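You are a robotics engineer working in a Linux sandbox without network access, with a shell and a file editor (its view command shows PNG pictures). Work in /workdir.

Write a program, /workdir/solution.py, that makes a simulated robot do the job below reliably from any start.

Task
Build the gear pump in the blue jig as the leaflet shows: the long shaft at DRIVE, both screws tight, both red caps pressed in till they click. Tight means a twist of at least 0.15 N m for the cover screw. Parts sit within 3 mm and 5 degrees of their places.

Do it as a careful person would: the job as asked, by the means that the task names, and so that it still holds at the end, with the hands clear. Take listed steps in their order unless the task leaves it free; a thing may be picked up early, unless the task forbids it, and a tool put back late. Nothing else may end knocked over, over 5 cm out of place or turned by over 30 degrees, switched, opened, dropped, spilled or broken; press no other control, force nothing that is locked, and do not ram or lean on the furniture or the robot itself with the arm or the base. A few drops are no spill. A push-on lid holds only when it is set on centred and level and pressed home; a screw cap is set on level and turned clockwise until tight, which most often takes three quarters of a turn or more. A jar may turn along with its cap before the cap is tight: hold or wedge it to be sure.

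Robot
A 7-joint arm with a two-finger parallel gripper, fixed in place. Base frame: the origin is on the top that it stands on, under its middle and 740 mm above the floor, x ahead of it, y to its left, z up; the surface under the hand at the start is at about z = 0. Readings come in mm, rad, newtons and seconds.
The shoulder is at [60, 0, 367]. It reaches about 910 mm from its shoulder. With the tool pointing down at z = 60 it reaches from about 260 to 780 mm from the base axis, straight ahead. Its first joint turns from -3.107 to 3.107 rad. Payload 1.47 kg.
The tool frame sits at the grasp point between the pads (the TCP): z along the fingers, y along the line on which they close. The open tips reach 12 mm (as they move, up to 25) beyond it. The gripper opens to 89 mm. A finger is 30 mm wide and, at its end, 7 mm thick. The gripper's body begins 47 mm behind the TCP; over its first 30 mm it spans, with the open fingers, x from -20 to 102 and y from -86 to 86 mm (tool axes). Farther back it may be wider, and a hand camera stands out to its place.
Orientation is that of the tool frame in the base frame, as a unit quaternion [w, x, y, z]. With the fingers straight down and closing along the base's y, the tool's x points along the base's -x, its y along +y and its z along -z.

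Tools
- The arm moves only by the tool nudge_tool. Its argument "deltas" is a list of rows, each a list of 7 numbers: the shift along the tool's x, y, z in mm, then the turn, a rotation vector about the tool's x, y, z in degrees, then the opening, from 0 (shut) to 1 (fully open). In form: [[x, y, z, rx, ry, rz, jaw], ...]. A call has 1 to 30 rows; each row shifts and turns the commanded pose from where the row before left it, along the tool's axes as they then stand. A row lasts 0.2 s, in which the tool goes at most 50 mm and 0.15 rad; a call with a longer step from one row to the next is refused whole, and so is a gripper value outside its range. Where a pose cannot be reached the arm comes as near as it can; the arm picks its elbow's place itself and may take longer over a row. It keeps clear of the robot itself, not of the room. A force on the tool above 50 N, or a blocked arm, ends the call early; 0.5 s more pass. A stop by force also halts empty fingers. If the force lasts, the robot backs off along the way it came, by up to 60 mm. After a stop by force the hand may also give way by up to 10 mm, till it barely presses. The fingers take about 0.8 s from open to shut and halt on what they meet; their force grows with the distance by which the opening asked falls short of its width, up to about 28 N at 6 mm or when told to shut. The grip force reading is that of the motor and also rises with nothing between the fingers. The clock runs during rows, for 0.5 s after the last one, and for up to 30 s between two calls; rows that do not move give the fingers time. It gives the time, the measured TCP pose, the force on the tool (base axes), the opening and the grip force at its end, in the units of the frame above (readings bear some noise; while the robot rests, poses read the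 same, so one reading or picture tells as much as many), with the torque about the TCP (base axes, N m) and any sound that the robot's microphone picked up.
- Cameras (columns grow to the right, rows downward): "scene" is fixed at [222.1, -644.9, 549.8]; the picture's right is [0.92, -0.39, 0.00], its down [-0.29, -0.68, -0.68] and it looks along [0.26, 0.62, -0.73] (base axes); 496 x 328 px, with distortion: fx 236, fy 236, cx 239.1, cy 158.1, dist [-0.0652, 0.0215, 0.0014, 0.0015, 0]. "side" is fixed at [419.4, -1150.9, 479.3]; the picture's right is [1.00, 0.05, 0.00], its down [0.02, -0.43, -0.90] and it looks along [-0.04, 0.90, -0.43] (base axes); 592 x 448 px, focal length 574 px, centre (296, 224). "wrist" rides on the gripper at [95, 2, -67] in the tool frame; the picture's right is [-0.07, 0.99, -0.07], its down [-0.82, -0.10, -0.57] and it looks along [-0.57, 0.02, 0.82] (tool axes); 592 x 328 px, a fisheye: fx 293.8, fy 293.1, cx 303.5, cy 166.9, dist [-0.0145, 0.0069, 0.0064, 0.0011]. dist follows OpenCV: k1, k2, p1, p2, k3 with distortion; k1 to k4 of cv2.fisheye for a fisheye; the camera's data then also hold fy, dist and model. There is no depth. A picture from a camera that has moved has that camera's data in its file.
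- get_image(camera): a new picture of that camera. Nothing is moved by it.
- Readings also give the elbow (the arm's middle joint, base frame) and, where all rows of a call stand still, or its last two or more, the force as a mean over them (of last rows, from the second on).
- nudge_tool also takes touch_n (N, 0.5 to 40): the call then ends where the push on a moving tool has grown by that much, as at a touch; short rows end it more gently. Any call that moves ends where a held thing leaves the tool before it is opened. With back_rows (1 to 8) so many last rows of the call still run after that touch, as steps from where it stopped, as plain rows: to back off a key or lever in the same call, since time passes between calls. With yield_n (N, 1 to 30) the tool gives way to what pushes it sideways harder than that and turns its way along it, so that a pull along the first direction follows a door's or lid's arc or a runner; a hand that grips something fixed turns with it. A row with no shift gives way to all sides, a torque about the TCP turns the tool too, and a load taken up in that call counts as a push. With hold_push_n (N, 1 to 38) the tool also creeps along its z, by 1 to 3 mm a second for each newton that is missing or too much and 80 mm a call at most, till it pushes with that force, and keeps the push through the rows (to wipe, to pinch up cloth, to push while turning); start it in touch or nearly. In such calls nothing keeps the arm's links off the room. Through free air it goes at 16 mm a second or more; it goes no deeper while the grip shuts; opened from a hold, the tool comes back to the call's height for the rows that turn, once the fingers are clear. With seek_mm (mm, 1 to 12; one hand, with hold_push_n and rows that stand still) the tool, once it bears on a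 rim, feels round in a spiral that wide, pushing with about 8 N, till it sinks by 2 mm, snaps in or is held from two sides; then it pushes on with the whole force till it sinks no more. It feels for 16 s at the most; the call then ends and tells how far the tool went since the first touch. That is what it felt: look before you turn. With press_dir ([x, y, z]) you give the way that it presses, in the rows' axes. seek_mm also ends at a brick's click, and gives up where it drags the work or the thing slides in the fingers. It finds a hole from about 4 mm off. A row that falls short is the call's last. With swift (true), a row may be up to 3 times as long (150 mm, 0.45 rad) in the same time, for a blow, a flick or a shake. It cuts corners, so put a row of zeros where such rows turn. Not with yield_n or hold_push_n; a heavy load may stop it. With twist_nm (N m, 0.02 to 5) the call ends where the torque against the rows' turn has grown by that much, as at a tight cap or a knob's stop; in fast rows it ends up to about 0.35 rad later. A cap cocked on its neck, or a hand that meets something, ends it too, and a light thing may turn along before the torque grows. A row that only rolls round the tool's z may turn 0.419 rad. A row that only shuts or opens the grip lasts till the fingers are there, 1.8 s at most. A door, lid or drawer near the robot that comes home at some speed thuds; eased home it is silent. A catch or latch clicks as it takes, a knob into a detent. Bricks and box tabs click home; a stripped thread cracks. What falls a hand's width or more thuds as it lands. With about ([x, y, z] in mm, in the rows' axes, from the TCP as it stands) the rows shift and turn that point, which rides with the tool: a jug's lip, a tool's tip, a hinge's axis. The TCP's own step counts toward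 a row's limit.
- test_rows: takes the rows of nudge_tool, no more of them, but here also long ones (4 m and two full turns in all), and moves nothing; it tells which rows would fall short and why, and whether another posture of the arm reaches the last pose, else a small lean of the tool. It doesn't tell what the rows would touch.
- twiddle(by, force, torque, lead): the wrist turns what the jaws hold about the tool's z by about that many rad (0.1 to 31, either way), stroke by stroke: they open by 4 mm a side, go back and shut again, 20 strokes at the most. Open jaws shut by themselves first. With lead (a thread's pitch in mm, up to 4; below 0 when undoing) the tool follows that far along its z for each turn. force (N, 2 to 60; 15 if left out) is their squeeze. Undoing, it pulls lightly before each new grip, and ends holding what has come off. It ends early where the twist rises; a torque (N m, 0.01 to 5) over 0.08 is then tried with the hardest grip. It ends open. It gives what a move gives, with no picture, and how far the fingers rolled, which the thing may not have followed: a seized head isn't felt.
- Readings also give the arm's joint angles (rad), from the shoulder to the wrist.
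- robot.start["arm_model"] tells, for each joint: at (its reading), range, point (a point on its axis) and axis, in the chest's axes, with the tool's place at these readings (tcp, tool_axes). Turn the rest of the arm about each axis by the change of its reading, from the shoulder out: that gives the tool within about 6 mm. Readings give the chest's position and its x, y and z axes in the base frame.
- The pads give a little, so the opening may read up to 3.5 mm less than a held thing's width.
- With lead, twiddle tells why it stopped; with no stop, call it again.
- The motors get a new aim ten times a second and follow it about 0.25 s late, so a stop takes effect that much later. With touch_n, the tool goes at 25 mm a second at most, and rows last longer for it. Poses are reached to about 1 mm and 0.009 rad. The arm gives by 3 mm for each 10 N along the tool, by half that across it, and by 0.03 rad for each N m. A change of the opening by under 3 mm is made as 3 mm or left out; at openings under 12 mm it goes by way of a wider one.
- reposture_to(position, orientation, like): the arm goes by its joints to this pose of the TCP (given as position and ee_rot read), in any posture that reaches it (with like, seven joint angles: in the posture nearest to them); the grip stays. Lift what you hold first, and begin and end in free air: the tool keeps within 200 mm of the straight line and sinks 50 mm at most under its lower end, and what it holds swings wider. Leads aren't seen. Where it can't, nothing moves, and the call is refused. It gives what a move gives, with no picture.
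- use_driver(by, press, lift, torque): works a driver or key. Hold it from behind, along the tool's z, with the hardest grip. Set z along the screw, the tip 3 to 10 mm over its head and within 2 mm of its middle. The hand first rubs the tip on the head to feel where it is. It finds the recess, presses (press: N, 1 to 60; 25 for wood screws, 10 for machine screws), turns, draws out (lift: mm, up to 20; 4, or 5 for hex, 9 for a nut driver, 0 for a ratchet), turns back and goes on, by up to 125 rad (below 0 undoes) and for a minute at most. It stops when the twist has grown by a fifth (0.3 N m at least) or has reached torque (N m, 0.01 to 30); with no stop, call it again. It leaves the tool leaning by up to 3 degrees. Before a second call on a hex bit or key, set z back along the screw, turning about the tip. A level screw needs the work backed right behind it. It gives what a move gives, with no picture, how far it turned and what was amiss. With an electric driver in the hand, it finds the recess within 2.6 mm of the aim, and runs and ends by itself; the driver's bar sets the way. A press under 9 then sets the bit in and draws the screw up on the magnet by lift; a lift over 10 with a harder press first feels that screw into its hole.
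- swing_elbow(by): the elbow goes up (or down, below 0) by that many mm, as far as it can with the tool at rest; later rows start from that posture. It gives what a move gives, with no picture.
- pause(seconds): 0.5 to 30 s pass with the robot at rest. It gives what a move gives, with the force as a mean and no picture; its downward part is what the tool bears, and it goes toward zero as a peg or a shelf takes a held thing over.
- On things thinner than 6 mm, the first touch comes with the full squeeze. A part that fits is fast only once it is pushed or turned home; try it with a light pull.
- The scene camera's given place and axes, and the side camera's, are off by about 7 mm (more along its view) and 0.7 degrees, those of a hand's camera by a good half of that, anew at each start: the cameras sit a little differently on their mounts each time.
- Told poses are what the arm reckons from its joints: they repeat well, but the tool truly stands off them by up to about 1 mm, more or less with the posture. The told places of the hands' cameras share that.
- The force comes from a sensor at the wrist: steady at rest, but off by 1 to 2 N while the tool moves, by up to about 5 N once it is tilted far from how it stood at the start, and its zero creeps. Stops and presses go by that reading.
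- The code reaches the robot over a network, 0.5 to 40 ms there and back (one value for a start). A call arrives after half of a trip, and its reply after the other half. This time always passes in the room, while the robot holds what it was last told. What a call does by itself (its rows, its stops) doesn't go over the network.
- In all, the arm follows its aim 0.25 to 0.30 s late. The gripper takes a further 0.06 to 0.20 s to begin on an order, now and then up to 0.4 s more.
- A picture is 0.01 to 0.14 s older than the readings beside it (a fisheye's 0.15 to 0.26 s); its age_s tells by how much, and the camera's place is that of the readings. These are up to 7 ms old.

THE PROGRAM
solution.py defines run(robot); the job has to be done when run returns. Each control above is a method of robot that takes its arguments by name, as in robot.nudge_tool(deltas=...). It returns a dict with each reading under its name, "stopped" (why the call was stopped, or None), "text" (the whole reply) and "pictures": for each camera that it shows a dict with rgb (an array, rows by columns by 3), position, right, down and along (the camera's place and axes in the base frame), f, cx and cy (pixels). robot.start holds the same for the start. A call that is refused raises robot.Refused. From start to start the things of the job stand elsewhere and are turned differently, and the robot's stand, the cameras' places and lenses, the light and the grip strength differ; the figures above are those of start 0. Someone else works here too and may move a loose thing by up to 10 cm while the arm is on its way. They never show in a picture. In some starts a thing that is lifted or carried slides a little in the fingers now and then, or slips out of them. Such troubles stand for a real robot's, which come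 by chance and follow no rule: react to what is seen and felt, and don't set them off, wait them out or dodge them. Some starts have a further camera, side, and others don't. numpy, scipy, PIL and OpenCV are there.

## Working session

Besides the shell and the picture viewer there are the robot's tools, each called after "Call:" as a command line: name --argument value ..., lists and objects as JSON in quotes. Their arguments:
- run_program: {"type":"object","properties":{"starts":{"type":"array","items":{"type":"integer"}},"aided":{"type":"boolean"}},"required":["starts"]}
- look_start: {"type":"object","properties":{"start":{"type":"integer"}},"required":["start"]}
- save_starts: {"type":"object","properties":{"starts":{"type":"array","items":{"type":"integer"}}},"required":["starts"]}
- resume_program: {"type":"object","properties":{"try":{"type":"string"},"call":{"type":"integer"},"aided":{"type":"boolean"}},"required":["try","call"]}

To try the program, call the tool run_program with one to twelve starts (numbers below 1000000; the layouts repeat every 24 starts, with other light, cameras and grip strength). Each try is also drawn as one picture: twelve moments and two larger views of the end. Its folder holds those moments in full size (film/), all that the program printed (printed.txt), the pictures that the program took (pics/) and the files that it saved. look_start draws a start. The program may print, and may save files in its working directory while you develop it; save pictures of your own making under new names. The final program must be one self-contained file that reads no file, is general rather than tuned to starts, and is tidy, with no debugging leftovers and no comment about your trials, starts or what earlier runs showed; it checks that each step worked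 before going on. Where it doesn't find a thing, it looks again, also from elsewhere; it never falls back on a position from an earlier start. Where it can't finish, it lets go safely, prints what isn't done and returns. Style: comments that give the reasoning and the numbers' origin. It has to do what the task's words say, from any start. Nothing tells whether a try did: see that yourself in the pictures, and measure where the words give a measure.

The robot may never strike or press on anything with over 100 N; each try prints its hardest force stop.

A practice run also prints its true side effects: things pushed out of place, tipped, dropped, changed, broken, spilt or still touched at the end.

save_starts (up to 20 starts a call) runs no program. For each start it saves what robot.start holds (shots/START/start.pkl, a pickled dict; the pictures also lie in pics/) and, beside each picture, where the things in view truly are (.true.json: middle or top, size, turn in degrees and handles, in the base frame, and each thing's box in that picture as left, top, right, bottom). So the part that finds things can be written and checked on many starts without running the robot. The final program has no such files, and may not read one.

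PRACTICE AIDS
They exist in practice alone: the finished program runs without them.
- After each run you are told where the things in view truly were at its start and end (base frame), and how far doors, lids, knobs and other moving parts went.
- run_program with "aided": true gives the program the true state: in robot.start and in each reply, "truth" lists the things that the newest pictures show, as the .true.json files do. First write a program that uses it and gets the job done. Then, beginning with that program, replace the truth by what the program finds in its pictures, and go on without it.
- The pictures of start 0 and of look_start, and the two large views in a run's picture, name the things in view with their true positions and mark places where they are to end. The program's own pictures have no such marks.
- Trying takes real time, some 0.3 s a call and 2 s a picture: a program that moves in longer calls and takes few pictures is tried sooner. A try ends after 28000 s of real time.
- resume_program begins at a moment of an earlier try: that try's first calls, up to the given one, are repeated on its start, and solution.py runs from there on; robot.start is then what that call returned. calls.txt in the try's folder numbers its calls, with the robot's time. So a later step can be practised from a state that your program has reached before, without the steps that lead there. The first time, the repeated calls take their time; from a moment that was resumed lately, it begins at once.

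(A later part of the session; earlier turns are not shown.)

```bash
cd /workdir && wc -l src/*.py && cat src/08_grips.py
```

```text
   146 src/01_geometry.py
   191 src/02_parts.py
   343 src/03_robot.py
   245 src/04_camera.py
   166 src/05_search.py
   165 src/06_bench.py
   221 src/07_looking.py
   281 src/08_grips.py
   311 src/09_hand.py
   225 src/10_job.py
  2294 total
# ---------------------------------------------------------------------------------------------
# Choosing grips
# ---------------------------------------------------------------------------------------------
# A grip is the tool's pose in the part's frame. Costs are rough marks for risk; only their order
# matters.

LEANS = (-92, 38)       # beyond these the wrist or the camera comes down onto the bench
RELEASE = 7             # the jaws let go by opening this much wider than the part

Hold = namedtuple("Hold", "width grips costs fit_to_insert")
# Short is how far above its goal a part may be let go; step is the one whose seat the goal is, if any.
Goals = namedtuple("Goals", "poses costs short step")
Move = namedtuple("Move", "pose grip width opening goal short step")


def lean_of(pose):
    return np.degrees(np.arctan2(-pose[..., 2, 0], -pose[..., 2, 2]))


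def on_pad(grips, width, points, rim=-1.0):
    """Which points of the part lie within the fingers' outline, grown by the rim. Pads are inset by 1 mm."""
    local = place(inverse(grips), points)
    depth = tip_reach(width) - local[..., 2]
    return (np.abs(local[..., 0]) < 15 + min(rim, 2.5 * rim)) & (depth > -rim) & (depth < 35)


def slab_holds(kind):
    """Across the width, with the fingers' lowest corner at a height above the underside."""
    along, lean, height = combinations((0, 8, -8, 15, -15, 22, -22, 29, -29), range(-49, 36, 7), (1.5, 4, 8, 12))
    grips = (shift(along, 0, height + 15 * np.abs(np.sin(np.radians(lean)))) @ facing(0, lean)
             @ shift(0, 0, -tip_reach(54)))
    flank = block((-36, 36), (0, 0), (1, kind.length - 1), 2)
    touched = on_pad(grips, 54, flank)
    count = touched.sum(1) + 1e-9
    costs = 80 / count + np.abs(touched @ flank[:, 0] / count) / 6 + (height < 2)
    return [Hold(54, grips[count > 20], costs[count > 20], True)]


@functools.lru_cache
def flank_holds(kind, lying):
    """Across a round section, at any angle to the axis. A standing part is taken by its top section."""
    holds = []
    for low, high, radius in kind.sections[:1] if kind is KEY else kind.sections if lying else kind.sections[-1:]:
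        anchors = np.arange(high - 7, low + 5, -12) if high - low > 20 else [(low + high) / 2]
        widest = 154 if lying else 49
        anchor, lean, aside, depth = combinations(anchors, range(-widest, widest + 1, 7), range(-12, 13, 2), range(-3, 12))
        width = 2 * radius
        grips = shift(0, 0, anchor) @ facing(0, lean) @ shift(-aside, 0, depth - tip_reach(width))
        # The pads must reach past the widest line: by 1.5 mm, or on a gear to the next teeth. More is better.
        line = block((0, 0), (0, 0), (low + 0.7, high - 0.7), 0.5)
        covered = np.array([on_pad(grips, width, line + [past, 0, 0]) & on_pad(grips, width, line - [past, 0, 0])
                            for past in (5 if radius > 12 else 1.5) + np.arange(4)])
        touched, contact = covered[0], covered.mean((0, 2)) * (high - low - 1.4) + 1e-9
        good = touched.mean(1) * (high - low - 1.4) > 4.4
        for start, end, wider in kind.sections[kind.sections[:, 2] > radius]:
            out = np.sqrt(wider ** 2 - radius ** 2)
            good &= ~on_pad(grips, width, block((-out, out), (0, 0), (start, end), 3), 1 + wider / 6).any(1)
        good &= (place(inverse(grips), kind.skin)[..., 2] > -35).all(1)     # clear of the gripper's body
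        off_centre = np.abs((place(inverse(grips), line)[..., 0] * touched).sum(1)) / (touched.sum(1) + 1e-9)
        holds.append(Hold(width, grips[good], (14 / contact + off_centre / 10)[good], high == kind.length or kind is KEY))
    return holds


def end_holds(kind, tilt):
    """A part that lies flat, by its two ends. The pads must come down to within a millimetre of its axis."""
    lean, aside, depth = combinations(range(-63, 36, 7), range(-13, 14), range(10))
    level = shift(0, 0, kind.length / 2) @ spin("y", -tilt)
    grips = level @ facing([[90], [-90]], lean) @ shift(-aside, 0, depth - tip_reach(kind.length))
    good = on_pad(grips, kind.length, level[:3, 2] + [[0, 0, 0], [0, 0, kind.length]]).all(-1)
    costs = 2 + 3 / (depth + 0.5) + 4 / (15 - np.abs(aside))
    return [Hold(kind.length, grips[good], np.tile(costs, (2, 1))[good], False)]


def handle_holds():
    """The standing key, across the middle of its handle. Far from the shoulder the hand has to lean."""
    lean = np.arange(-24, 25, 2)
    return [Hold(18, shift(0, 0, Key.HANDLE) @ facing(90, lean) @ shift(0, 0, -14), np.abs(lean) / 10, True)]


def holds_for(kind, tilt):
    if isinstance(kind, Slab):
        return slab_holds(kind)
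    if kind is KEY:
        return flank_holds(kind, True) if tilt > 20 else handle_holds()
    return flank_holds(kind, tilt > 20) + (end_holds(kind, tilt) if abs(tilt - 90) < 8 else [])


class Planner:
    """Finds poses for the hand that clear the room and that the arm can take."""
    PLAYS = {5: 0, 3.5: 0.5, 2.5: 1.5, 1.6: 3.5}    # room on either side of a finger, and its cost

    def __init__(self, arm, room):
        self.arm, self.room = arm, room
        # Fingers keep 1.5 mm over things, but only 0.7 over the bench top, which they can feel for.
        self.low = HeightMap(room.table - 0.8, room.obstacles, under=38)
        self.reached = {}

    def awkwardness(self, tools):
        turn = wrap(heading_of(tools) - bearing(self.arm.chain.shoulder - point(tools)))
        lean = lean_of(tools)
        allowed = (lean > LEANS[0]) & (lean < LEANS[1]) & self.arm.within_reach(tools)
        return np.where(allowed, np.abs(turn) / 150 + np.abs(lean) / 30, np.inf)

    def reaches(self, tool):
        key = tuple(np.round(np.r_[point(tool) / 40, tool[:3, :3].ravel() * 20]))
        if key not in self.reached:
            self.reached[key] = self.arm.posture_for(self.room, tool, 70) is not None
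        return self.reached[key]

    def finger_room(self, tools, opening, play):
        return self.low.headroom(place(tools, finger_points(opening)), play) - 1.5

    def body_room(self, tools, opening):
        return self.room.headroom(place(tools, body_points(opening)), 8) - 8

    def picks(self, seen, goals):
        """Ways to take the part that clear the room, the best first: (number, pose, grip, width, opening)."""
        kind, tilt = seen.kind, tilt_of(seen.pose)
        holds = holds_for(kind, tilt)
        poses = [seen.pose]
        if kind.reversible and tilt > 20:
            poses.append(seen.pose @ shift(0, 0, kind.length) @ spin("x", 180))
        families, rows = [], []
        for pose, (number, hold) in itertools.product(poses, enumerate(holds)):
            if 20 < tilt < 160:
                rolls = bearing(-pose[2, :3]) + np.array([0, 180])
            else:
                rolls = range(0, 360, 180 if isinstance(kind, (Slab, Key)) else 9)
            for roll in rolls if hold.fit_to_insert or not goals.step else []:
                tools = pose @ spin("z", roll) @ hold.grips
                lean = lean_of(goals.poses[0] @ spin("z", roll) @ hold.grips)
                costs = hold.costs + 1.2 * self.awkwardness(tools) + np.abs(lean) / 60
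                usable = np.isfinite(costs) & (np.abs(tools[:, 2, 1]) < 0.02) & (lean > LEANS[0]) & (lean < LEANS[1])
                tips = rectangle(-15, 15, -hold.width / 2 - 8, hold.width / 2 + 8, tip_reach(hold.width))
                usable = np.flatnonzero(usable & (self.low.headroom(place(tools, tips), 1.6) > 1.4))
                for play, extra in self.PLAYS.items():
                    rows.append(np.c_[costs[usable] + extra, np.full(len(usable), len(families)), usable])
                    families.append((pose, roll, number, play))
        rows = np.vstack(rows)
        rows = rows[np.argsort(rows[:, 0]), 1:].astype(int)
        for first in range(0, min(len(rows), 150000), 3000):
            chunk = rows[first:first + 3000]
            found = {}
            for family in np.unique(chunk[:, 0]):
                pose, roll, number, play = families[family]
                width = holds[number].width
                opening = max(width + 2 * play, 12.5)       # narrower openings go by way of wider ones
                ranks = np.flatnonzero(chunk[:, 0] == family)
                grips = spin("z", roll) @ holds[number].grips[chunk[ranks, 1]]
                for room in (lambda tools: self.finger_room(tools, opening, play),
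                             lambda tools: self.finger_room(tools, width, play),
                             lambda tools: self.body_room(tools, opening)):
                    clear = room(pose @ grips) >= 0
                    ranks, grips = ranks[clear], grips[clear]
                # Only on the idler, whose teeth must mesh, does it matter from which side it is taken.
                side = roll % Gear.period if kind is IDLER_GEAR else 0
                found.update({rank: ((number, chunk[rank, 1], side), pose, grip, width, opening)
                              for rank, grip in zip(ranks, grips)})
            yield from (found[rank] for rank in sorted(found))

    def placing(self, grip, width, goals):
        """The best of the goals for this grip and how far above it the fingers must stop, or None."""
        tools = goals.poses @ grip
        costs = goals.costs + self.awkwardness(tools)
        usable = np.flatnonzero(np.isfinite(costs))
        usable = usable[self.finger_room(tools[usable], width, 1.6) >= -goals.short]
        options = []
        for play, extra in self.PLAYS.items() if len(usable) else []:
            short = -np.min([self.finger_room(tools[usable], width, play), self.body_room(tools[usable], width + RELEASE),
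                             self.finger_room(tools[usable], width + RELEASE, play), np.zeros(len(usable))], 0)
            options += [(costs[k] + extra + gap / 4, k, gap) for k, gap in zip(usable, short) if gap <= goals.short]
        return next(((goals.poses[k], gap) for _, k, gap in sorted(options) if self.reaches(raised(tools[k], gap))), None)

    def move(self, seen, goals):
        """The best way to take the part and bring it to one of the goals, or None."""
        hopeless = set()
        for number, pose, grip, width, opening in self.picks(seen, goals):
            if number not in hopeless and self.reaches(pose @ grip):
                placing = self.placing(grip, width, goals)
                if placing:
                    return Move(pose, grip, width, opening, *placing, goals.step)
                hopeless.add(number)
        return None

    def touch(self, target):
        """A pose in which the shut fingertips rest on the target point."""
        heading, aside = combinations(range(0, 360, 10), (0, 4, -4, 8, -8))
        tools = shift(*target) @ facing(heading) @ shift(aside, 0, -tip_reach(0))
        options = [(self.awkwardness(tools[k]) + abs(aside[k]) / 4 + extra, k) for play, extra in self.PLAYS.items()
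                   for k in np.flatnonzero((self.finger_room(tools, 0, play) > -2) & (self.body_room(tools, 0) > 0))]
        for _, k in sorted(options):
            if self.reaches(tools[k]):
                return tools[k]
        raise NoWay("the fingers cannot get at the part")

    def stroke(self, head, grip, width):
        """The widest clockwise stroke of the key in a screw's head: the key's first yaw, and the angle."""
        yaws = np.arange(0, 360, 15)
        handiest = yaws[np.argsort(self.awkwardness(shift(*head) @ spin("z", yaws) @ grip))[:13]]
        for angle, middle in itertools.product((240, 180, 120, 60), handiest):
            first = middle + angle / 2 + 15
            tools = shift(*head) @ spin("z", first - np.arange(-10, angle + 41, 10)) @ grip
            posture = self.arm.posture_for(self.room, tools[0], 40) if self.body_room(tools, width).min() > 5 else None
            for tool in tools if posture is not None else []:
                posture, there = self.arm.chain.follow(tool, posture, 6)
                if not there[0] or self.room.headroom(self.arm.chain.forearm_points(posture), 0)[0] < 10:
                    posture = None
                    break
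            if posture is not None:
                return first, angle
        raise NoWay("there is no room to turn the screw")

    def handiness(self, spots):
        """A mark for places on the bench: much room round them, at an easy distance from the shoulder."""
        free = (self.room.layer(0) <= self.room.table + 1).astype(np.uint8)
        space = View.sample(cv2.distanceTransform(free, cv2.DIST_L2, 5), spots[..., :2] - HeightMap.CORNER)
        distance = np.linalg.norm(spots[..., :2] - self.arm.chain.shoulder[:2], axis=-1)
        return np.minimum(space, 75) - np.maximum(0, np.abs(distance - 430) - 70) / 4

    def free_spots(self, frame, count=3):
        """The handiest places near the jig."""
        spots = place(frame, block((-260, 420), (-170, 170), (0, 0), 10))
        merit = self.handiness(spots) - np.linalg.norm(spots - point(frame), axis=1) / 30
        for _ in range(count):
            best = spots[merit.argmax()]
            merit[np.linalg.norm(spots - best, axis=1) < 70] = -np.inf
            yield best

    def rake(self, seen):
        """A stroke of the shut fingers' corner that shoves the part to a handier place: its first and last pose.

        In plan the part is taken as a rod that drags on its two ends, and the corner as a 14 mm disc.
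        """
        kind = seen.kind
        if isinstance(kind, Slab):
            rod, radius = [[-19, 0, 0], [19, 0, 0]], 27
        else:
            rod, radius = [[0, 0, 5], [0, 0, kind.length - 5]], kind.sections[:, 2].mean()
        rod = place(seen.pose, rod) * [1, 1, 0] + [0, 0, seen.spot[2, 3] + 1.2]
        way, aside = combinations(range(0, 360, 10), np.linspace(-1, 1, 9) * (np.linalg.norm(rod[1] - rod[0]) / 2 + 2))
        run_up = np.linalg.norm(rod[1] - rod[0]) / 2 + radius + 25
        paths = place(shift(*rod.mean(0)) @ spin("z", way) @ shift(0, aside, 0), block((-run_up, 60), (0, 0), (0, 0), 3))
        rods = shoved(rod, paths, radius + 7)
        gains = (self.handiness(rods) - self.handiness(rod)).mean(-1)
        moved = np.abs(rods - rod).max((2, 3)) > 0.01
        middles = rods[:, :, :1] + np.linspace(0, 1, 5)[:, None] * (rods[:, :, 1:] - rods[:, :, :1])
        unhindered = self.low.headroom(middles, round(radius - 2)) > 0
        crowded = Planner(self.arm, HeightMap(self.room.table, self.room.obstacles + kind.obstacles(seen.pose)))
        options = []
        for turn, lean in itertools.product(range(-90, 91, 15), (-22, -30, -40, -55, 25, 35)):
            hand = (facing(bearing(self.arm.chain.shoulder - rod[0]) + turn, lean)
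                    @ shift(-15 * np.sign(lean), 0, -tip_reach(0)))
            for k in np.argsort(-(gains * np.cumprod(unhindered | ~moved, 1)).max(1))[:60]:
                tools, first = shift(*paths[k].T) @ hand, moved[k].argmax()
                clear = (self.finger_room(tools, 0, 2.5) > 0) & (self.body_room(tools, 0) > 0) & self.arm.within_reach(tools)
                landings = np.flatnonzero(crowded.finger_room(tools[:first], 0, 3.5) > 0)
                if len(landings) and clear[landings[-1]]:
                    stops = landings[-1] + np.flatnonzero(np.cumprod((clear & (unhindered[k] | ~moved[k]))[landings[-1]:]))
                    stop = stops[gains[k, stops].argmax()]
                    if gains[k, stop] > 2:
                        options.append((3 * self.awkwardness(tools[stop]) - gains[k, stop], tools[stops[0]], tools[stop]))
        for _, start, stop in sorted(options, key=lambda option: option[0]):
            if self.reaches(start) and self.reaches(stop):
                return start, stop
        raise NoWay("the fingers can neither take the part nor shove it")


def shoved(rod, paths, reach):
    """Where a rod's two ends get to, step by step, as it keeps that far from a point on each path."""
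    rods, length, history = np.tile(rod, (len(paths), 1, 1)), np.linalg.norm(rod[1] - rod[0]), []
    for fingers in np.swapaxes(paths, 0, 1):
        share = np.clip(((fingers - rods[:, 0]) * (rods[:, 1] - rods[:, 0])).sum(1) / (length ** 2 + 1e-9), 0, 1)
        weights = np.c_[1 - share, share][..., None]
        gap = (weights * rods).sum(1) - fingers
        push = unit(gap) * np.maximum(0, reach - np.linalg.norm(gap, axis=1, keepdims=True))
        rods = rods + weights / (weights ** 2).sum(1, keepdims=True) * push[:, None]
        rods = rods.mean(1, keepdims=True) + unit(rods - rods[:, ::-1]) * length / 2
        history.append(rods)
    return np.stack(history, 1)
```

```bash
cd /workdir && cat src/10_job.py
```

```text
# ---------------------------------------------------------------------------------------------
# The job
# ---------------------------------------------------------------------------------------------
# In the pump's frame, which is the end plate's (for the key, in that of the racks):
#   seat    where the part's frame ends up      mouth   the height at which its underside can first catch
#   proud   how far above the seat it stands when it has merely dropped in
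#   push    the most force while it is held     slack   how far short of its depth it may be let go
#   spot    where the fingertips press it home  tamp    and with what force
Step = namedtuple("Step", "kind seat mouth proud push slack spot tamp")

BODY_STEPS = (
    [Step(END_PLATE, (0, 0, 0), 10, 0, 8, 3, (0, 0, 18), 8)]
    + [Step(BUSH, (x, 0, 4), 18, 0, 14, 2.5, (x, 0, 18), 42) for x in (DRIVE_X, -DRIVE_X)]
    + [Step(DOWEL, (x, y, 4), 18, 0, 20, 9, (x, y, 46), 44) for x, y in Slab.DOWEL_HOLES]
    + [Step(HOUSING, (0, 0, 18), 46, 0, 12, 3, (0, 19, 36), 12),
       Step(DRIVE_GEAR, (DRIVE_X, 0, 6), 36, 0, 8, 3, (DRIVE_X, 0, 73.6), 10),
       Step(IDLER_GEAR, (-DRIVE_X, 0, 6), 36, 0, 6, 3, (-DRIVE_X, 0, 47.6), 10),
       Step(COVER, (0, 0, 36), 73.6, 0, 14, 3, (-DRIVE_X, 0, 36 + BOSS_TOP), 15)])
SCREW_STEPS = [Step(SCREW, (x, y, 12), 52, 5, 3, 8, (x, y, 60), 0) for x, y in Slab.SCREW_HOLES]
# The port on the leaflet's side comes first: the hand has to reach it across the other one.
CAP_STEPS = [Step(CAP, (x, y, 44), 52, 1.3, 4, 1.5, (x, y, 64), 42) for x, y in PORTS[::-1]]
STEPS = BODY_STEPS + SCREW_STEPS + CAP_STEPS
KEY_BACK = Step(KEY, (310, 75, -6), 40, 0, 3, 12, None, 0)


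def persist(action, what, attempts=3):
    for _ in range(attempts):
        try:
            return action()
        except Setback as trouble:
            print(f"{what}: {trouble}")
    raise CannotFinish(f"{what}: no success in {attempts} attempts")


class Job:
    def __init__(self, robot):
        self.arm = Arm(robot)
        self.eye = Eye(self.arm)
        self.hand = Hand(self.arm, self.eye)
        self.placed = {}        # the part that has been put in for a step
        self.clicked = set()
        self.done = set()

    @property
    def bench(self):
        return self.eye.bench

    def build(self):
        persist(self.eye.set_up, "finding the jig")
        persist(self.eye.survey, "finding the parts")
        for step in STEPS:
            persist(lambda: self.fit(step), step.kind.name, 8)
            if step is SCREW_STEPS[-1]:
                persist(self.tighten_screws, "tightening the screws", 6)
                persist(self.put_key_back, KEY.name, 5)

    def fit(self, step):
        self.clear_hand()
        for _ in range(6):
            if step in self.placed:
                return self.secure(step)
            self.advance(self.eye.find(step.kind), step)
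        raise Setback("it was moved again and again without coming to lie well")

    def advance(self, part, step):
        """One move that brings the part into its seat, or to where it is easier to take."""
        move = self.choose_move(part, step)
        if not move:
            return self.hand.rake(part, *Planner(self.arm, self.bench.room(part)).rake(part.seen))
        self.hand.take(part, move)
        if not move.step:
            return self.hand.lay_down()
        seat = self.hand.insert()
        if move.step is step and step is not KEY_BACK:
            part.seat, self.placed[step] = seat, part

    def clear_hand(self):
        """After a setback: puts down what is still held, or notes where it was lost."""
        part, move = self.hand.part, self.hand.move
        if part and not len(self.arm.load):
            part.where, self.hand.part = np.r_[self.arm.pose[:2, 3], self.bench.jig[2, 3]], None
        elif part and move.step is KEY_BACK:
            self.hand.insert()
        elif part:
            goals = self.resting_goals(part.kind, move.pose)
            placing = Planner(self.arm, self.bench.room()).placing(move.grip, move.width, goals)
            if not placing:
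                raise Setback("there is nowhere to put the part down")
            self.hand.move = move._replace(goal=placing[0])
            self.hand.lay_down()

    def choose_move(self, part, step):
        """Straight into the pump if any grip allows it; else stood up, or laid where there is more room."""
        kind, pose = part.kind, part.seen.pose
        choices = [self.seat_goals(step)]
        planner = Planner(self.arm, self.bench.room(part))
        if tilt_of(pose) > 20 and step is CAP_STEPS[0]:
            # Level fingers may not get past the drive shaft. Stood in the other port, the cap can be taken from above.
            choices.append(self.seat_goals(CAP_STEPS[1]))
        if tilt_of(pose) > 20 and kind not in (SCREW, KEY):
            # The squat bush settles onto its end from up to 52 degrees.
            tilts = (15, -15, 32, -32) if kind is BUSH else (0,)
            choices += [self.resting_goals(kind, spin("y", tilt)) for tilt in tilts]
        if tilt_of(pose) > 160:
            choices += [self.resting_goals(kind, spin("y", tilt)) for tilt in (120, -120)]
        choices.append(self.resting_goals(kind, pose))
        return next(filter(None, (planner.move(part.seen, goals) for goals in choices)), None)

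    def seat_goals(self, step):
        kind = step.kind
        yaws = np.arange(0, 360, kind.period if isinstance(kind, Slab) or kind is IDLER_GEAR else 10.0)
        if kind is IDLER_GEAR:
            # A tooth of one gear faces a gap of the other, and they turn opposite ways.
            drive = next(part for part in self.bench.parts if part.kind is DRIVE_GEAR)
            yaws = yaws + Gear.period / 2 - heading_of(drive.seat)
        costs = np.zeros(len(yaws))
        if kind is KEY:
            # Its handle goes back along the holder, as it was.
            costs = np.where(np.abs(wrap(yaws - 90, 180)) < 25, np.abs(wrap(yaws - 90, 180)) / 10, 10)
        poses = self.bench.frame_of(kind) @ raised(shift(*step.seat), step.proud) @ spin("z", yaws)
        # It has to be in far enough to stand by itself.
        short = {BUSH: 8.6, DOWEL: 4, IDLER_GEAR: 3, SCREW: 20, CAP: 2.5, KEY: 10}.get(kind, 0)
        return Goals(poses, costs, short, step)

    def resting_goals(self, kind, pose):
        """Poses at free places on the bench, tilted like this one."""
        room, shoulder = self.bench.room(), self.arm.chain.shoulder
        rest = rigid((0, 0, 0), pose[:3, :3]) @ shift(0, 0, -kind.length / 2)
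        rest = raised(rest, -place(rest, kind.skin)[:, 2].min())
        spots = list(Planner(self.arm, room).free_spots(self.bench.top))
        poses = np.concatenate([shift(*spot) @ spin("z", np.arange(0, 360, 15)) @ rest for spot in spots])
        # A lying part is handiest with its top pointing away from the shoulder.
        inward = (poses[:, :2, 2] * unit((shoulder - point(poses))[:, :2])).sum(1)
        costs = np.repeat(np.arange(len(spots)), 24) / 2 + 2 * inward
        clear = room.headroom(place(poses, kind.skin), 12) > -1
        return Goals(poses[clear], costs[clear], 0.5, None)

    def secure(self, step):
        """Presses the part home and makes sure that it is there. A screw only has to stand in its hole."""
        part = self.placed[step]
        proud = self.tamp(step)
        there = -2.5 < proud < step.mouth - step.seat[2] - 1
        if not self.eye.inspect(part) or not there:
            part.seat, part.where = None, point(self.bench.pump, *step.spot)
            del self.placed[step]
            raise Setback(f"it is not in its seat (felt {proud:+.1f} mm off its height)")
        if proud > 1.8 + step.proud * (step.kind is SCREW):
            raise Setback(f"it stands {proud:.1f} mm proud")
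        if step.kind is CAP and step not in self.clicked and proud > 0.5:
            raise Setback("it has not clicked")
        if step.kind is not SCREW:
            self.done.add(step)

    def tamp(self, step):
        """Presses on the part with the shut fingertips. Returns how far it then stands above its seat."""
        arm, bench = self.arm, self.bench
        tool = Planner(arm, bench.room(self.placed[step])).touch(point(bench.pump, *step.spot))
        above = self.hand.hover(tool, 0, 30 if step.kind is SCREW else 20)
        arm.sounds = ""
        touched = arm.feel(raised(tool, -4), step=3)
        lowest = arm.height
        if touched and step.kind is CAP:
            lowest = arm.press(step.tamp, tool[2, 3] - 2, arm.heard_click)
            if arm.heard_click():
                self.clicked.add(step)
        elif touched and step.tamp:
            lowest = arm.press(step.tamp, tool[2, 3] + 0.2)
        arm.move(above)
        return lowest - tool[2, 3]

    def tighten_screws(self):
        self.put_key_back()
        steps = [step for step in SCREW_STEPS if step not in self.done]
        heads = [point(self.bench.pump, *step.spot) + [0, 0, self.tamp(step)] for step in steps]
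        key = self.bench.key
        # Along its handle the key keeps the lean that it has in its holder; across, the jaws right it.
        hole = self.bench.racks @ shift(*KEY_BACK.seat)
        upright = hole @ spin("z", heading_of(inverse(hole) @ key.seen.pose))
        pivot = (KEY_BACK.mouth - KEY_BACK.seat[2]) / 2
        lean = np.degrees((inverse(upright) @ key.seen.pose)[1, 3] / (Key.HANDLE - pivot))
        key.seen.pose = upright @ shift(0, 0, pivot) @ spin("x", -lean) @ shift(0, 0, -pivot)
        move = Planner(self.arm, self.bench.room(key)).move(key.seen, self.seat_goals(KEY_BACK))
        if not move:
            raise Setback("the hand cannot get at the key")
        self.hand.take(key, move._replace(opening=40))
        for step, head in zip(steps, heads):
            self.hand.drive(head)
            self.done.add(step)
        self.hand.insert()
        # A screw that binds on its way down would feel tight, too.
        for step in steps:
            if self.tamp(step) > 1.5:
                self.done.remove(step)
                raise Setback("a screw's head is not down on the cover")

    def put_key_back(self):
        """Sees to it that the key stands in its holder."""
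        self.clear_hand()
        for _ in range(4):
            key = self.eye.find(KEY)
            if key.seen.floor > -np.inf:
                return
            self.advance(key, KEY_BACK)
        raise Setback("the key does not go back into its holder")

    def retire(self):
        """Leaves the hand empty, open and well above the bench."""
        try:
            persist(self.clear_hand, "putting the part down", 2)
        except CannotFinish:
            self.arm.feel(raised(self.arm.pose, -self.arm.height), step=5)
            self.hand.let_go()
        self.arm.move(raised(self.arm.pose, max(10, 200 - self.arm.height)))
        self.arm.jaws(60)


def run(robot):
    job = Job(robot)
    try:
        job.build()
        print("The pump is built.")
    except CannotFinish as trouble:
        left = [step.kind.name for step in STEPS if step not in job.done]
        print(f"Stopped: {trouble}. Not done: {', '.join(left)}.")
    job.retire()
```

```bash
cd /workdir && cat src/09_hand.py
```

```text
# ---------------------------------------------------------------------------------------------
# Handling one part
# ---------------------------------------------------------------------------------------------

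class InHand:
    """A part between the pads. Values: its slide along the tool's x, y and z, its swing about the
    line on which the jaws close, and its turn about its own axis."""

    def __init__(self, kind, tool, grip, width):
        self.kind = kind
        self.pivot = tool @ shift(0, 0, tip_reach(width) - 7)
        self.part = inverse(self.pivot) @ tool @ inverse(grip)

    def poses(self, values, view):
        return self.pivot @ shift(*values[:3]) @ spin("y", values[3]) @ self.part @ spin("z", values[4]), view.pose

    def edges(self, pose, view):
        return self.kind.edges(point(inverse(pose), *view.eye), held=True)


def pecks(kind):
    """Where else to try when a part does not go in: along the pads, across them, and a turn.

    Chamfers take up about 1 mm. Only along the pads can a part have slid far.
    """
    def along(*distances):
        return [(side * x, 0, 0) for x in distances for side in (1, -1)]

    near = [(x, y, 0) for x, y, _ in circle(0, 0, 0, 1.2, 6)[[0, 3, 1, 4, 2, 5]]]
    far = [(x, y, 0) for x, y, _ in circle(0, 0, 0, 2.4, 8)[[0, 4, 2, 6, 1, 5, 3, 7]]]
    if kind is KEY:
        return along(2, 4) + far[2:] + along(6, 8)
    if kind is IDLER_GEAR:
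        return [(0, 0, 5), (0, 0, -5)] + near + [(0, 0, turn) for turn in (10, 15, -10, -15)] + far
    return near + [(0, 0, 1.8), (0, 0, -1.8)] * isinstance(kind, Slab) + far + along(3.8)


class Hand:
    """Takes a part, and puts it into a hole or down again."""

    def __init__(self, arm, eye):
        self.arm, self.eye = arm, eye
        self.part, self.move = None, None

    def hover(self, tool, opening, least):
        """Goes to above the tool's pose, to where nothing is near but at least by so much."""
        arm, room = self.arm, self.eye.bench.room(self.part)
        above = raised(tool, max(least, Arm.MARGIN - arm.headroom(room, tool, opening)))
        arm.travel(room, above, 0 if self.part else opening)
        return above

    def take(self, part, move):
        arm, bench = self.arm, self.eye.bench
        tool = move.pose @ move.grip
        way_out = self.way_out(np.vstack([place(tool, finger_points(move.opening)), place(move.pose, part.kind.skin)]))
        arm.settle(inverse(way_out) @ self.hover(way_out @ tool, move.opening, 25))
        depth = part.seen.floor - move.pose[2, 3]       # in its hole, if it stands in one
        if depth < 0:
            self.check_still_there(part)
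        # Where the tips must all but touch the bench top, they feel for it first.
        gap = place(tool, finger_points(move.opening))[:, 2].min() - bench.top[2, 3]
        if gap < 2.5:
            touched = arm.feel(raised(tool, -gap - 2.5), step=4)
            blocked = arm.height > tool[2, 3] - gap + 2
            if not blocked:
                arm.move(raised(arm.pose, gap if touched else gap + 1))
        else:
            blocked = arm.feel(tool, step=5) and arm.height > tool[2, 3] + 1.5
            tool = raised(tool, arm.height - tool[2, 3])
        if blocked:
            raise Setback("the fingers met something on their way down")
        grip = inverse(raised(move.pose, arm.height - tool[2, 3])) @ arm.pose
        arm.jaws(0)
        # The pads give by up to 3.5 mm.
        if not move.width - 3.5 < arm.width < move.width + 1.5:
            width = arm.width
            arm.jaws(move.opening)
            raise Setback(f"the jaws shut to {width:.1f} mm instead of {move.width:.1f}")
        self.part, part.seen = part, None
        self.hold(move._replace(grip=grip))
        lifted = raised(arm.pose, max(20, depth + 8))
        arm.move(lifted, way_out @ lifted, step=7)

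    def way_out(self, points):
        """The level shift that brings these points well out from under the stand's plate; mostly none."""
        shifts = shift(*(np.arange(0, 100, 5)[:, None] * unit(points.mean(0) * [1, 1, 0])).T)
        return shifts[np.argmax(HeightMap(-100, STAND).headroom(place(shifts, points), 2 * Arm.MARGIN) > 0)]

    def rake(self, part, start, stop):
        """Shoves the part along the bench with the shut fingers."""
        arm = self.arm
        way_in, way_out = (self.way_out(place(tool, finger_points(0))) for tool in (start, stop))
        arm.settle(inverse(way_in) @ self.hover(way_in @ start, 0, 25))
        arm.feel(raised(start, -3.5), step=4)
        if arm.height > start[2, 3] + 1:
            arm.move(raised(arm.pose, 20), way_in @ raised(arm.pose, 20))
            raise Setback("the fingers met something on their way down")
        arm.move(raised(arm.pose, 1.5))
        arm.feel(raised(stop, arm.height - stop[2, 3]), step=4, force=6)
        arm.move(raised(arm.pose, 20), way_out @ raised(arm.pose, 20), step=10)
        part.seen, part.where = None, part.where + 0.7 * (point(stop) - point(start))

    def hold(self, move):
        self.move = move
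        self.arm.load = place(inverse(move.grip), self.part.kind.skin)

    def check_still_there(self, part):
        """A last look from just above the grip. It is a poor angle, so it is not heeded twice in a row."""
        view, seen = self.eye.picture(), part.seen
        hidden = self.eye.bench.room(part).hides(seen.middle + circle(0, 0, 0, 4, 6), view.eye).any()
        again = Sighting([view.tinted(part.kind.material)], part.kind, seen.spot, seen.tilt)
        gone = again.quality < 0.25 or np.linalg.norm(again.middle - seen.middle) > 3
        part.doubted = gone and not part.doubted and not hidden
        if part.doubted:
            raise Setback("it does not seem to be where it was")

    def check_grip(self, view):
        """Follows the part if it has slid in the fingers.

        One picture tells the part's pose less well than the way it was taken does, so only a
        clearly better fit counts.
        """
        kind, move = self.part.kind, self.move
        views = [view.tinted(kind.material)]
        model = InHand(kind, self.arm.pose, move.grip, move.width)
        turn = 3 if isinstance(kind, Gear) else 0.05
        firm, slid = (model.poses(fit_edges(views, model, np.zeros(5), spread, reaches)[0], view)[0]
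                      for spread, reaches in (([0.1, 0.1, 0.1, 0.02, turn], (2,)),
                                              ([1, 0.1, 1, 0.5, turn], (20, 12) * (kind is KEY) + (8, 5, 3, 2))))
        if rate(views, model, slid)[0] > max(0.35, rate(views, model, firm)[0] + 0.15):
            self.hold(move._replace(grip=inverse(slid) @ self.arm.pose))

    def insert(self):
        """Brings the part over its seat, lowers it in by touch and lets go. Returns its pose in the pump."""
        arm, bench, step = self.arm, self.eye.bench, self.move.step
        seat = inverse(bench.frame_of(step.kind)) @ self.move.goal
        depth = step.mouth - seat[2, 3]
        self.hover(self.move.goal @ self.move.grip, self.move.width, depth + 10)
        view = self.eye.picture()
        self.check_grip(view)
        if not isinstance(step.kind, (Slab, Key)):
            for points in step.kind.obstacles(arm.pose @ inverse(self.move.grip)):
                view.cover(points, 3)
            bench.find_pump([view])
        self.lower(raised(bench.frame_of(step.kind) @ seat, self.move.short), depth - self.move.short, step)
        self.let_go()
        return raised(seat, -step.proud)

    def lower(self, goal, depth, step):
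        """Lowers the part by that depth to the goal. Wherever it hangs, it is tried a little to the side."""
        arm, grip = self.arm, self.move.grip
        floor, pads = (goal @ grip)[2, 3], spin("z", heading_of(goal @ grip))
        above = raised(goal @ grip, depth + 3)
        arm.move(raised(above, max(0, arm.height - above[2, 3])), step=15)
        if not arm.feel(above, step=5):
            arm.settle(above)
        aim, least, tries = goal, np.inf, None
        while True:
            arm.feel(raised(aim @ grip, -1.0 if self.move.short == 0 else 0), step=3, force=min(step.push, 4))
            # On the rim of its hole a part gains nothing from a hard push.
            left = arm.press(step.push if arm.height - floor < depth - 1 else min(step.push, 8), floor + 0.5) - floor
            if left < step.slack:
                return
            if left < least - 3:        # it got past one catch; the search begins anew at the next
                goal, least, tries = aim, left, iter(pecks(step.kind))
            x, y, turn = next(tries, (None,) * 3)
            if x is None:
                arm.move(raised(arm.pose, depth - left + 8), step=7)
                raise Setback(f"it hangs {left:.1f} mm above its seat")
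            aim = shift(*point(pads, x, y)) @ goal @ spin("z", turn)
            arm.move(raised(arm.pose, 2.5), raised(aim @ grip, arm.height - floor + 2.5))

    def lay_down(self):
        """Sets the part on the bench by touch and lets go."""
        arm, move = self.arm, self.move
        self.hover(move.goal @ move.grip, move.width, 15)
        self.check_grip(self.eye.picture())
        tool = move.goal @ self.move.grip
        arm.move(raised(tool, 10), step=15)
        if not arm.feel(raised(tool, -8), step=2, force=2.5):
            raise Setback("the bench top was not felt under the part")
        self.let_go()

    def let_go(self):
        self.part.where = point(self.arm.pose @ inverse(self.move.grip), z=self.part.kind.length / 2)
        self.arm.jaws(self.move.width + RELEASE * (3 if self.part.kind is KEY else 1))     # the key will lean
        self.part = None
        self.arm.move(raised(self.arm.pose, 45), step=12)

    def drive(self, head):
        """Tightens the screw whose head's top is at that point, with the key that is held."""
        room = self.eye.bench.room(self.part)
        first, angle = Planner(self.arm, room).stroke(head, self.move.grip, self.move.width)
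        self.hover(shift(*head) @ spin("z", first) @ self.move.grip, self.move.width, 20)
        self.check_grip(self.eye.picture())
        driver = Driver(self.arm, self.move.grip, head, first)
        driver.tighten(angle)
        self.hold(self.move._replace(grip=shift(*-driver.tip) @ self.move.grip))


class Driver:
    """Turns one screw tight with the key, a sixth of a turn at a time.

    use_driver needs the key in line with the fingers, but the holder is mostly out of an upright
    hand's reach. So the hand swings round the key instead.
    """
    LEAD = 1.25         # M8
    SOCKET = 4          # its depth, as felt with the key
    PRESS = 4
    TIGHT = 0.3         # N m: twice what the task asks, and half of what pries the jaws open

    def __init__(self, arm, grip, head, first):
        self.arm, self.grip, self.first = arm, grip, first
        self.head = head.copy()
        self.tip = np.zeros(3)      # where the key's tip really is, in the key's supposed frame
        self.yaw = first
        self.felt = []              # supposed poses of the key in which its tip sat in the socket

    @property
    def key(self):
        return self.arm.pose @ inverse(self.grip)

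    @property
    def depth(self):
        return self.head[2] - self.key[2, 3]

    @property
    def twist(self):
        """The torque about the screw's axis."""
        return (self.arm.torque + np.cross(point(self.arm.pose) - self.head, self.arm.force) / 1000)[2]

    def tool(self, yaw, lift):
        return raised(shift(*self.head), lift) @ spin("z", yaw) @ shift(*-self.tip) @ self.grip

    def tighten(self, angle):
        """Strokes of that angle till the screw is tight. It takes about four turns."""
        guesses, guess, sixths = iter(pecks(KEY)), np.zeros(3), 0
        while sixths < 40:
            self.set_down()
            for _ in range(angle // 60):
                # Within a sixth of a turn the flats line up and the tip drops in, if it is over the socket.
                stopped = self.turn(60, twist_nm=self.TIGHT / 2)
                if abs(self.depth - self.SOCKET) > 2.2:
                    along, across, _ = next(guesses, (None,) * 3)
                    if along is None:
                        self.lift_off()
                        raise Setback("the key does not find the screw's socket")
                    self.tip, guess = self.tip - guess + [across, along, 0], np.array([across, along, 0])
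                    self.felt.clear()
                    break
                guess, sixths = np.zeros(3), sixths + 1
                self.learn()
                if stopped or self.twist > self.TIGHT / 2:
                    if self.pull_tight():
                        return self.lift_off()
                    break
            self.lift_off()
        raise Setback("the screw does not come tight")

    def set_down(self):
        """Swings back to the stroke's start above the head, and lowers the tip till it bears."""
        arm = self.arm
        swing = self.tool(np.linspace(self.yaw, self.first, int(abs(self.first - self.yaw) / 8) + 2), max(4, -self.depth))
        if arm.run(arm.line(arm.pose, swing[0], 10) + arm.rows_through(swing) + [arm.row()]):
            raise Setback(f"the hand was stopped above the screw ({arm.stopped})")
        self.yaw = self.first
        if self.depth > -6 or not arm.feel(self.tool(self.yaw, 3), step=5):
            arm.settle(self.tool(self.yaw, 3))
        arm.feel(self.tool(self.yaw, -self.SOCKET - 2.5), step=2)

    def turn(self, angle, **options):
        """Turns clockwise. On the way it gives in to side forces and makes up the push along the screw."""
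        arm = self.arm
        count = int(np.ceil(angle / 6))
        share = np.linspace(0, 1, count + 1)
        # The hand's tilt under load about doubles the sideways give at the key's tip.
        relief = arm.give((arm.force - [0, 0, self.PRESS]) * [1.5, 1.5, 1])[0]
        offsets = np.minimum(1, share * count / 2)[:, None] * relief if count > 1 else share[:, None] * relief
        poses = shift(*offsets.T) @ self.tool(self.yaw - share * angle, -share * angle / 360 * self.LEAD)
        stopped = arm.run(arm.rows_through(poses) + [arm.row()], **options)
        turned = wrap(self.yaw - heading_of(self.key))
        self.yaw -= turned
        if abs(self.depth - self.SOCKET) < 2.2:
            self.head[2] -= turned / 360 * self.LEAD
        return stopped

    def learn(self):
        """The tip stays in the socket as the hand swings round, which tells where each of them is."""
        self.felt.append(self.key)
        rows = [np.c_[key[:2, :2], -np.eye(2), -key[:2, 3]] for key in self.felt]
        rows = np.vstack(rows + [0.3 * np.c_[np.eye(2, 4), self.tip[:2]]])     # in doubt the tip is where it was
        self.tip[:2], self.head[:2] = np.linalg.lstsq(rows[:, :4], rows[:, 4], rcond=None)[0].reshape(2, 2)

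    def pull_tight(self):
        """Steps of about 0.08 N m till the twist is enough. A stop by twist would slacken it unread."""
        for _ in range(7):
            if self.twist > self.TIGHT:
                break
            self.turn(6)
        return self.twist > self.TIGHT

    def lift_off(self):
        """Takes the twist off the key, so that it does not lift the pump, and draws it out."""
        arm = self.arm
        for _ in range(12):
            if self.twist > self.TIGHT / 5:
                arm.run(arm.rows_through(self.tool(self.yaw + np.array([0, 1.5]), 0)) + [arm.row()])
                self.yaw += 1.5
        arm.move(raised(arm.pose, self.depth + 5), step=4)
```

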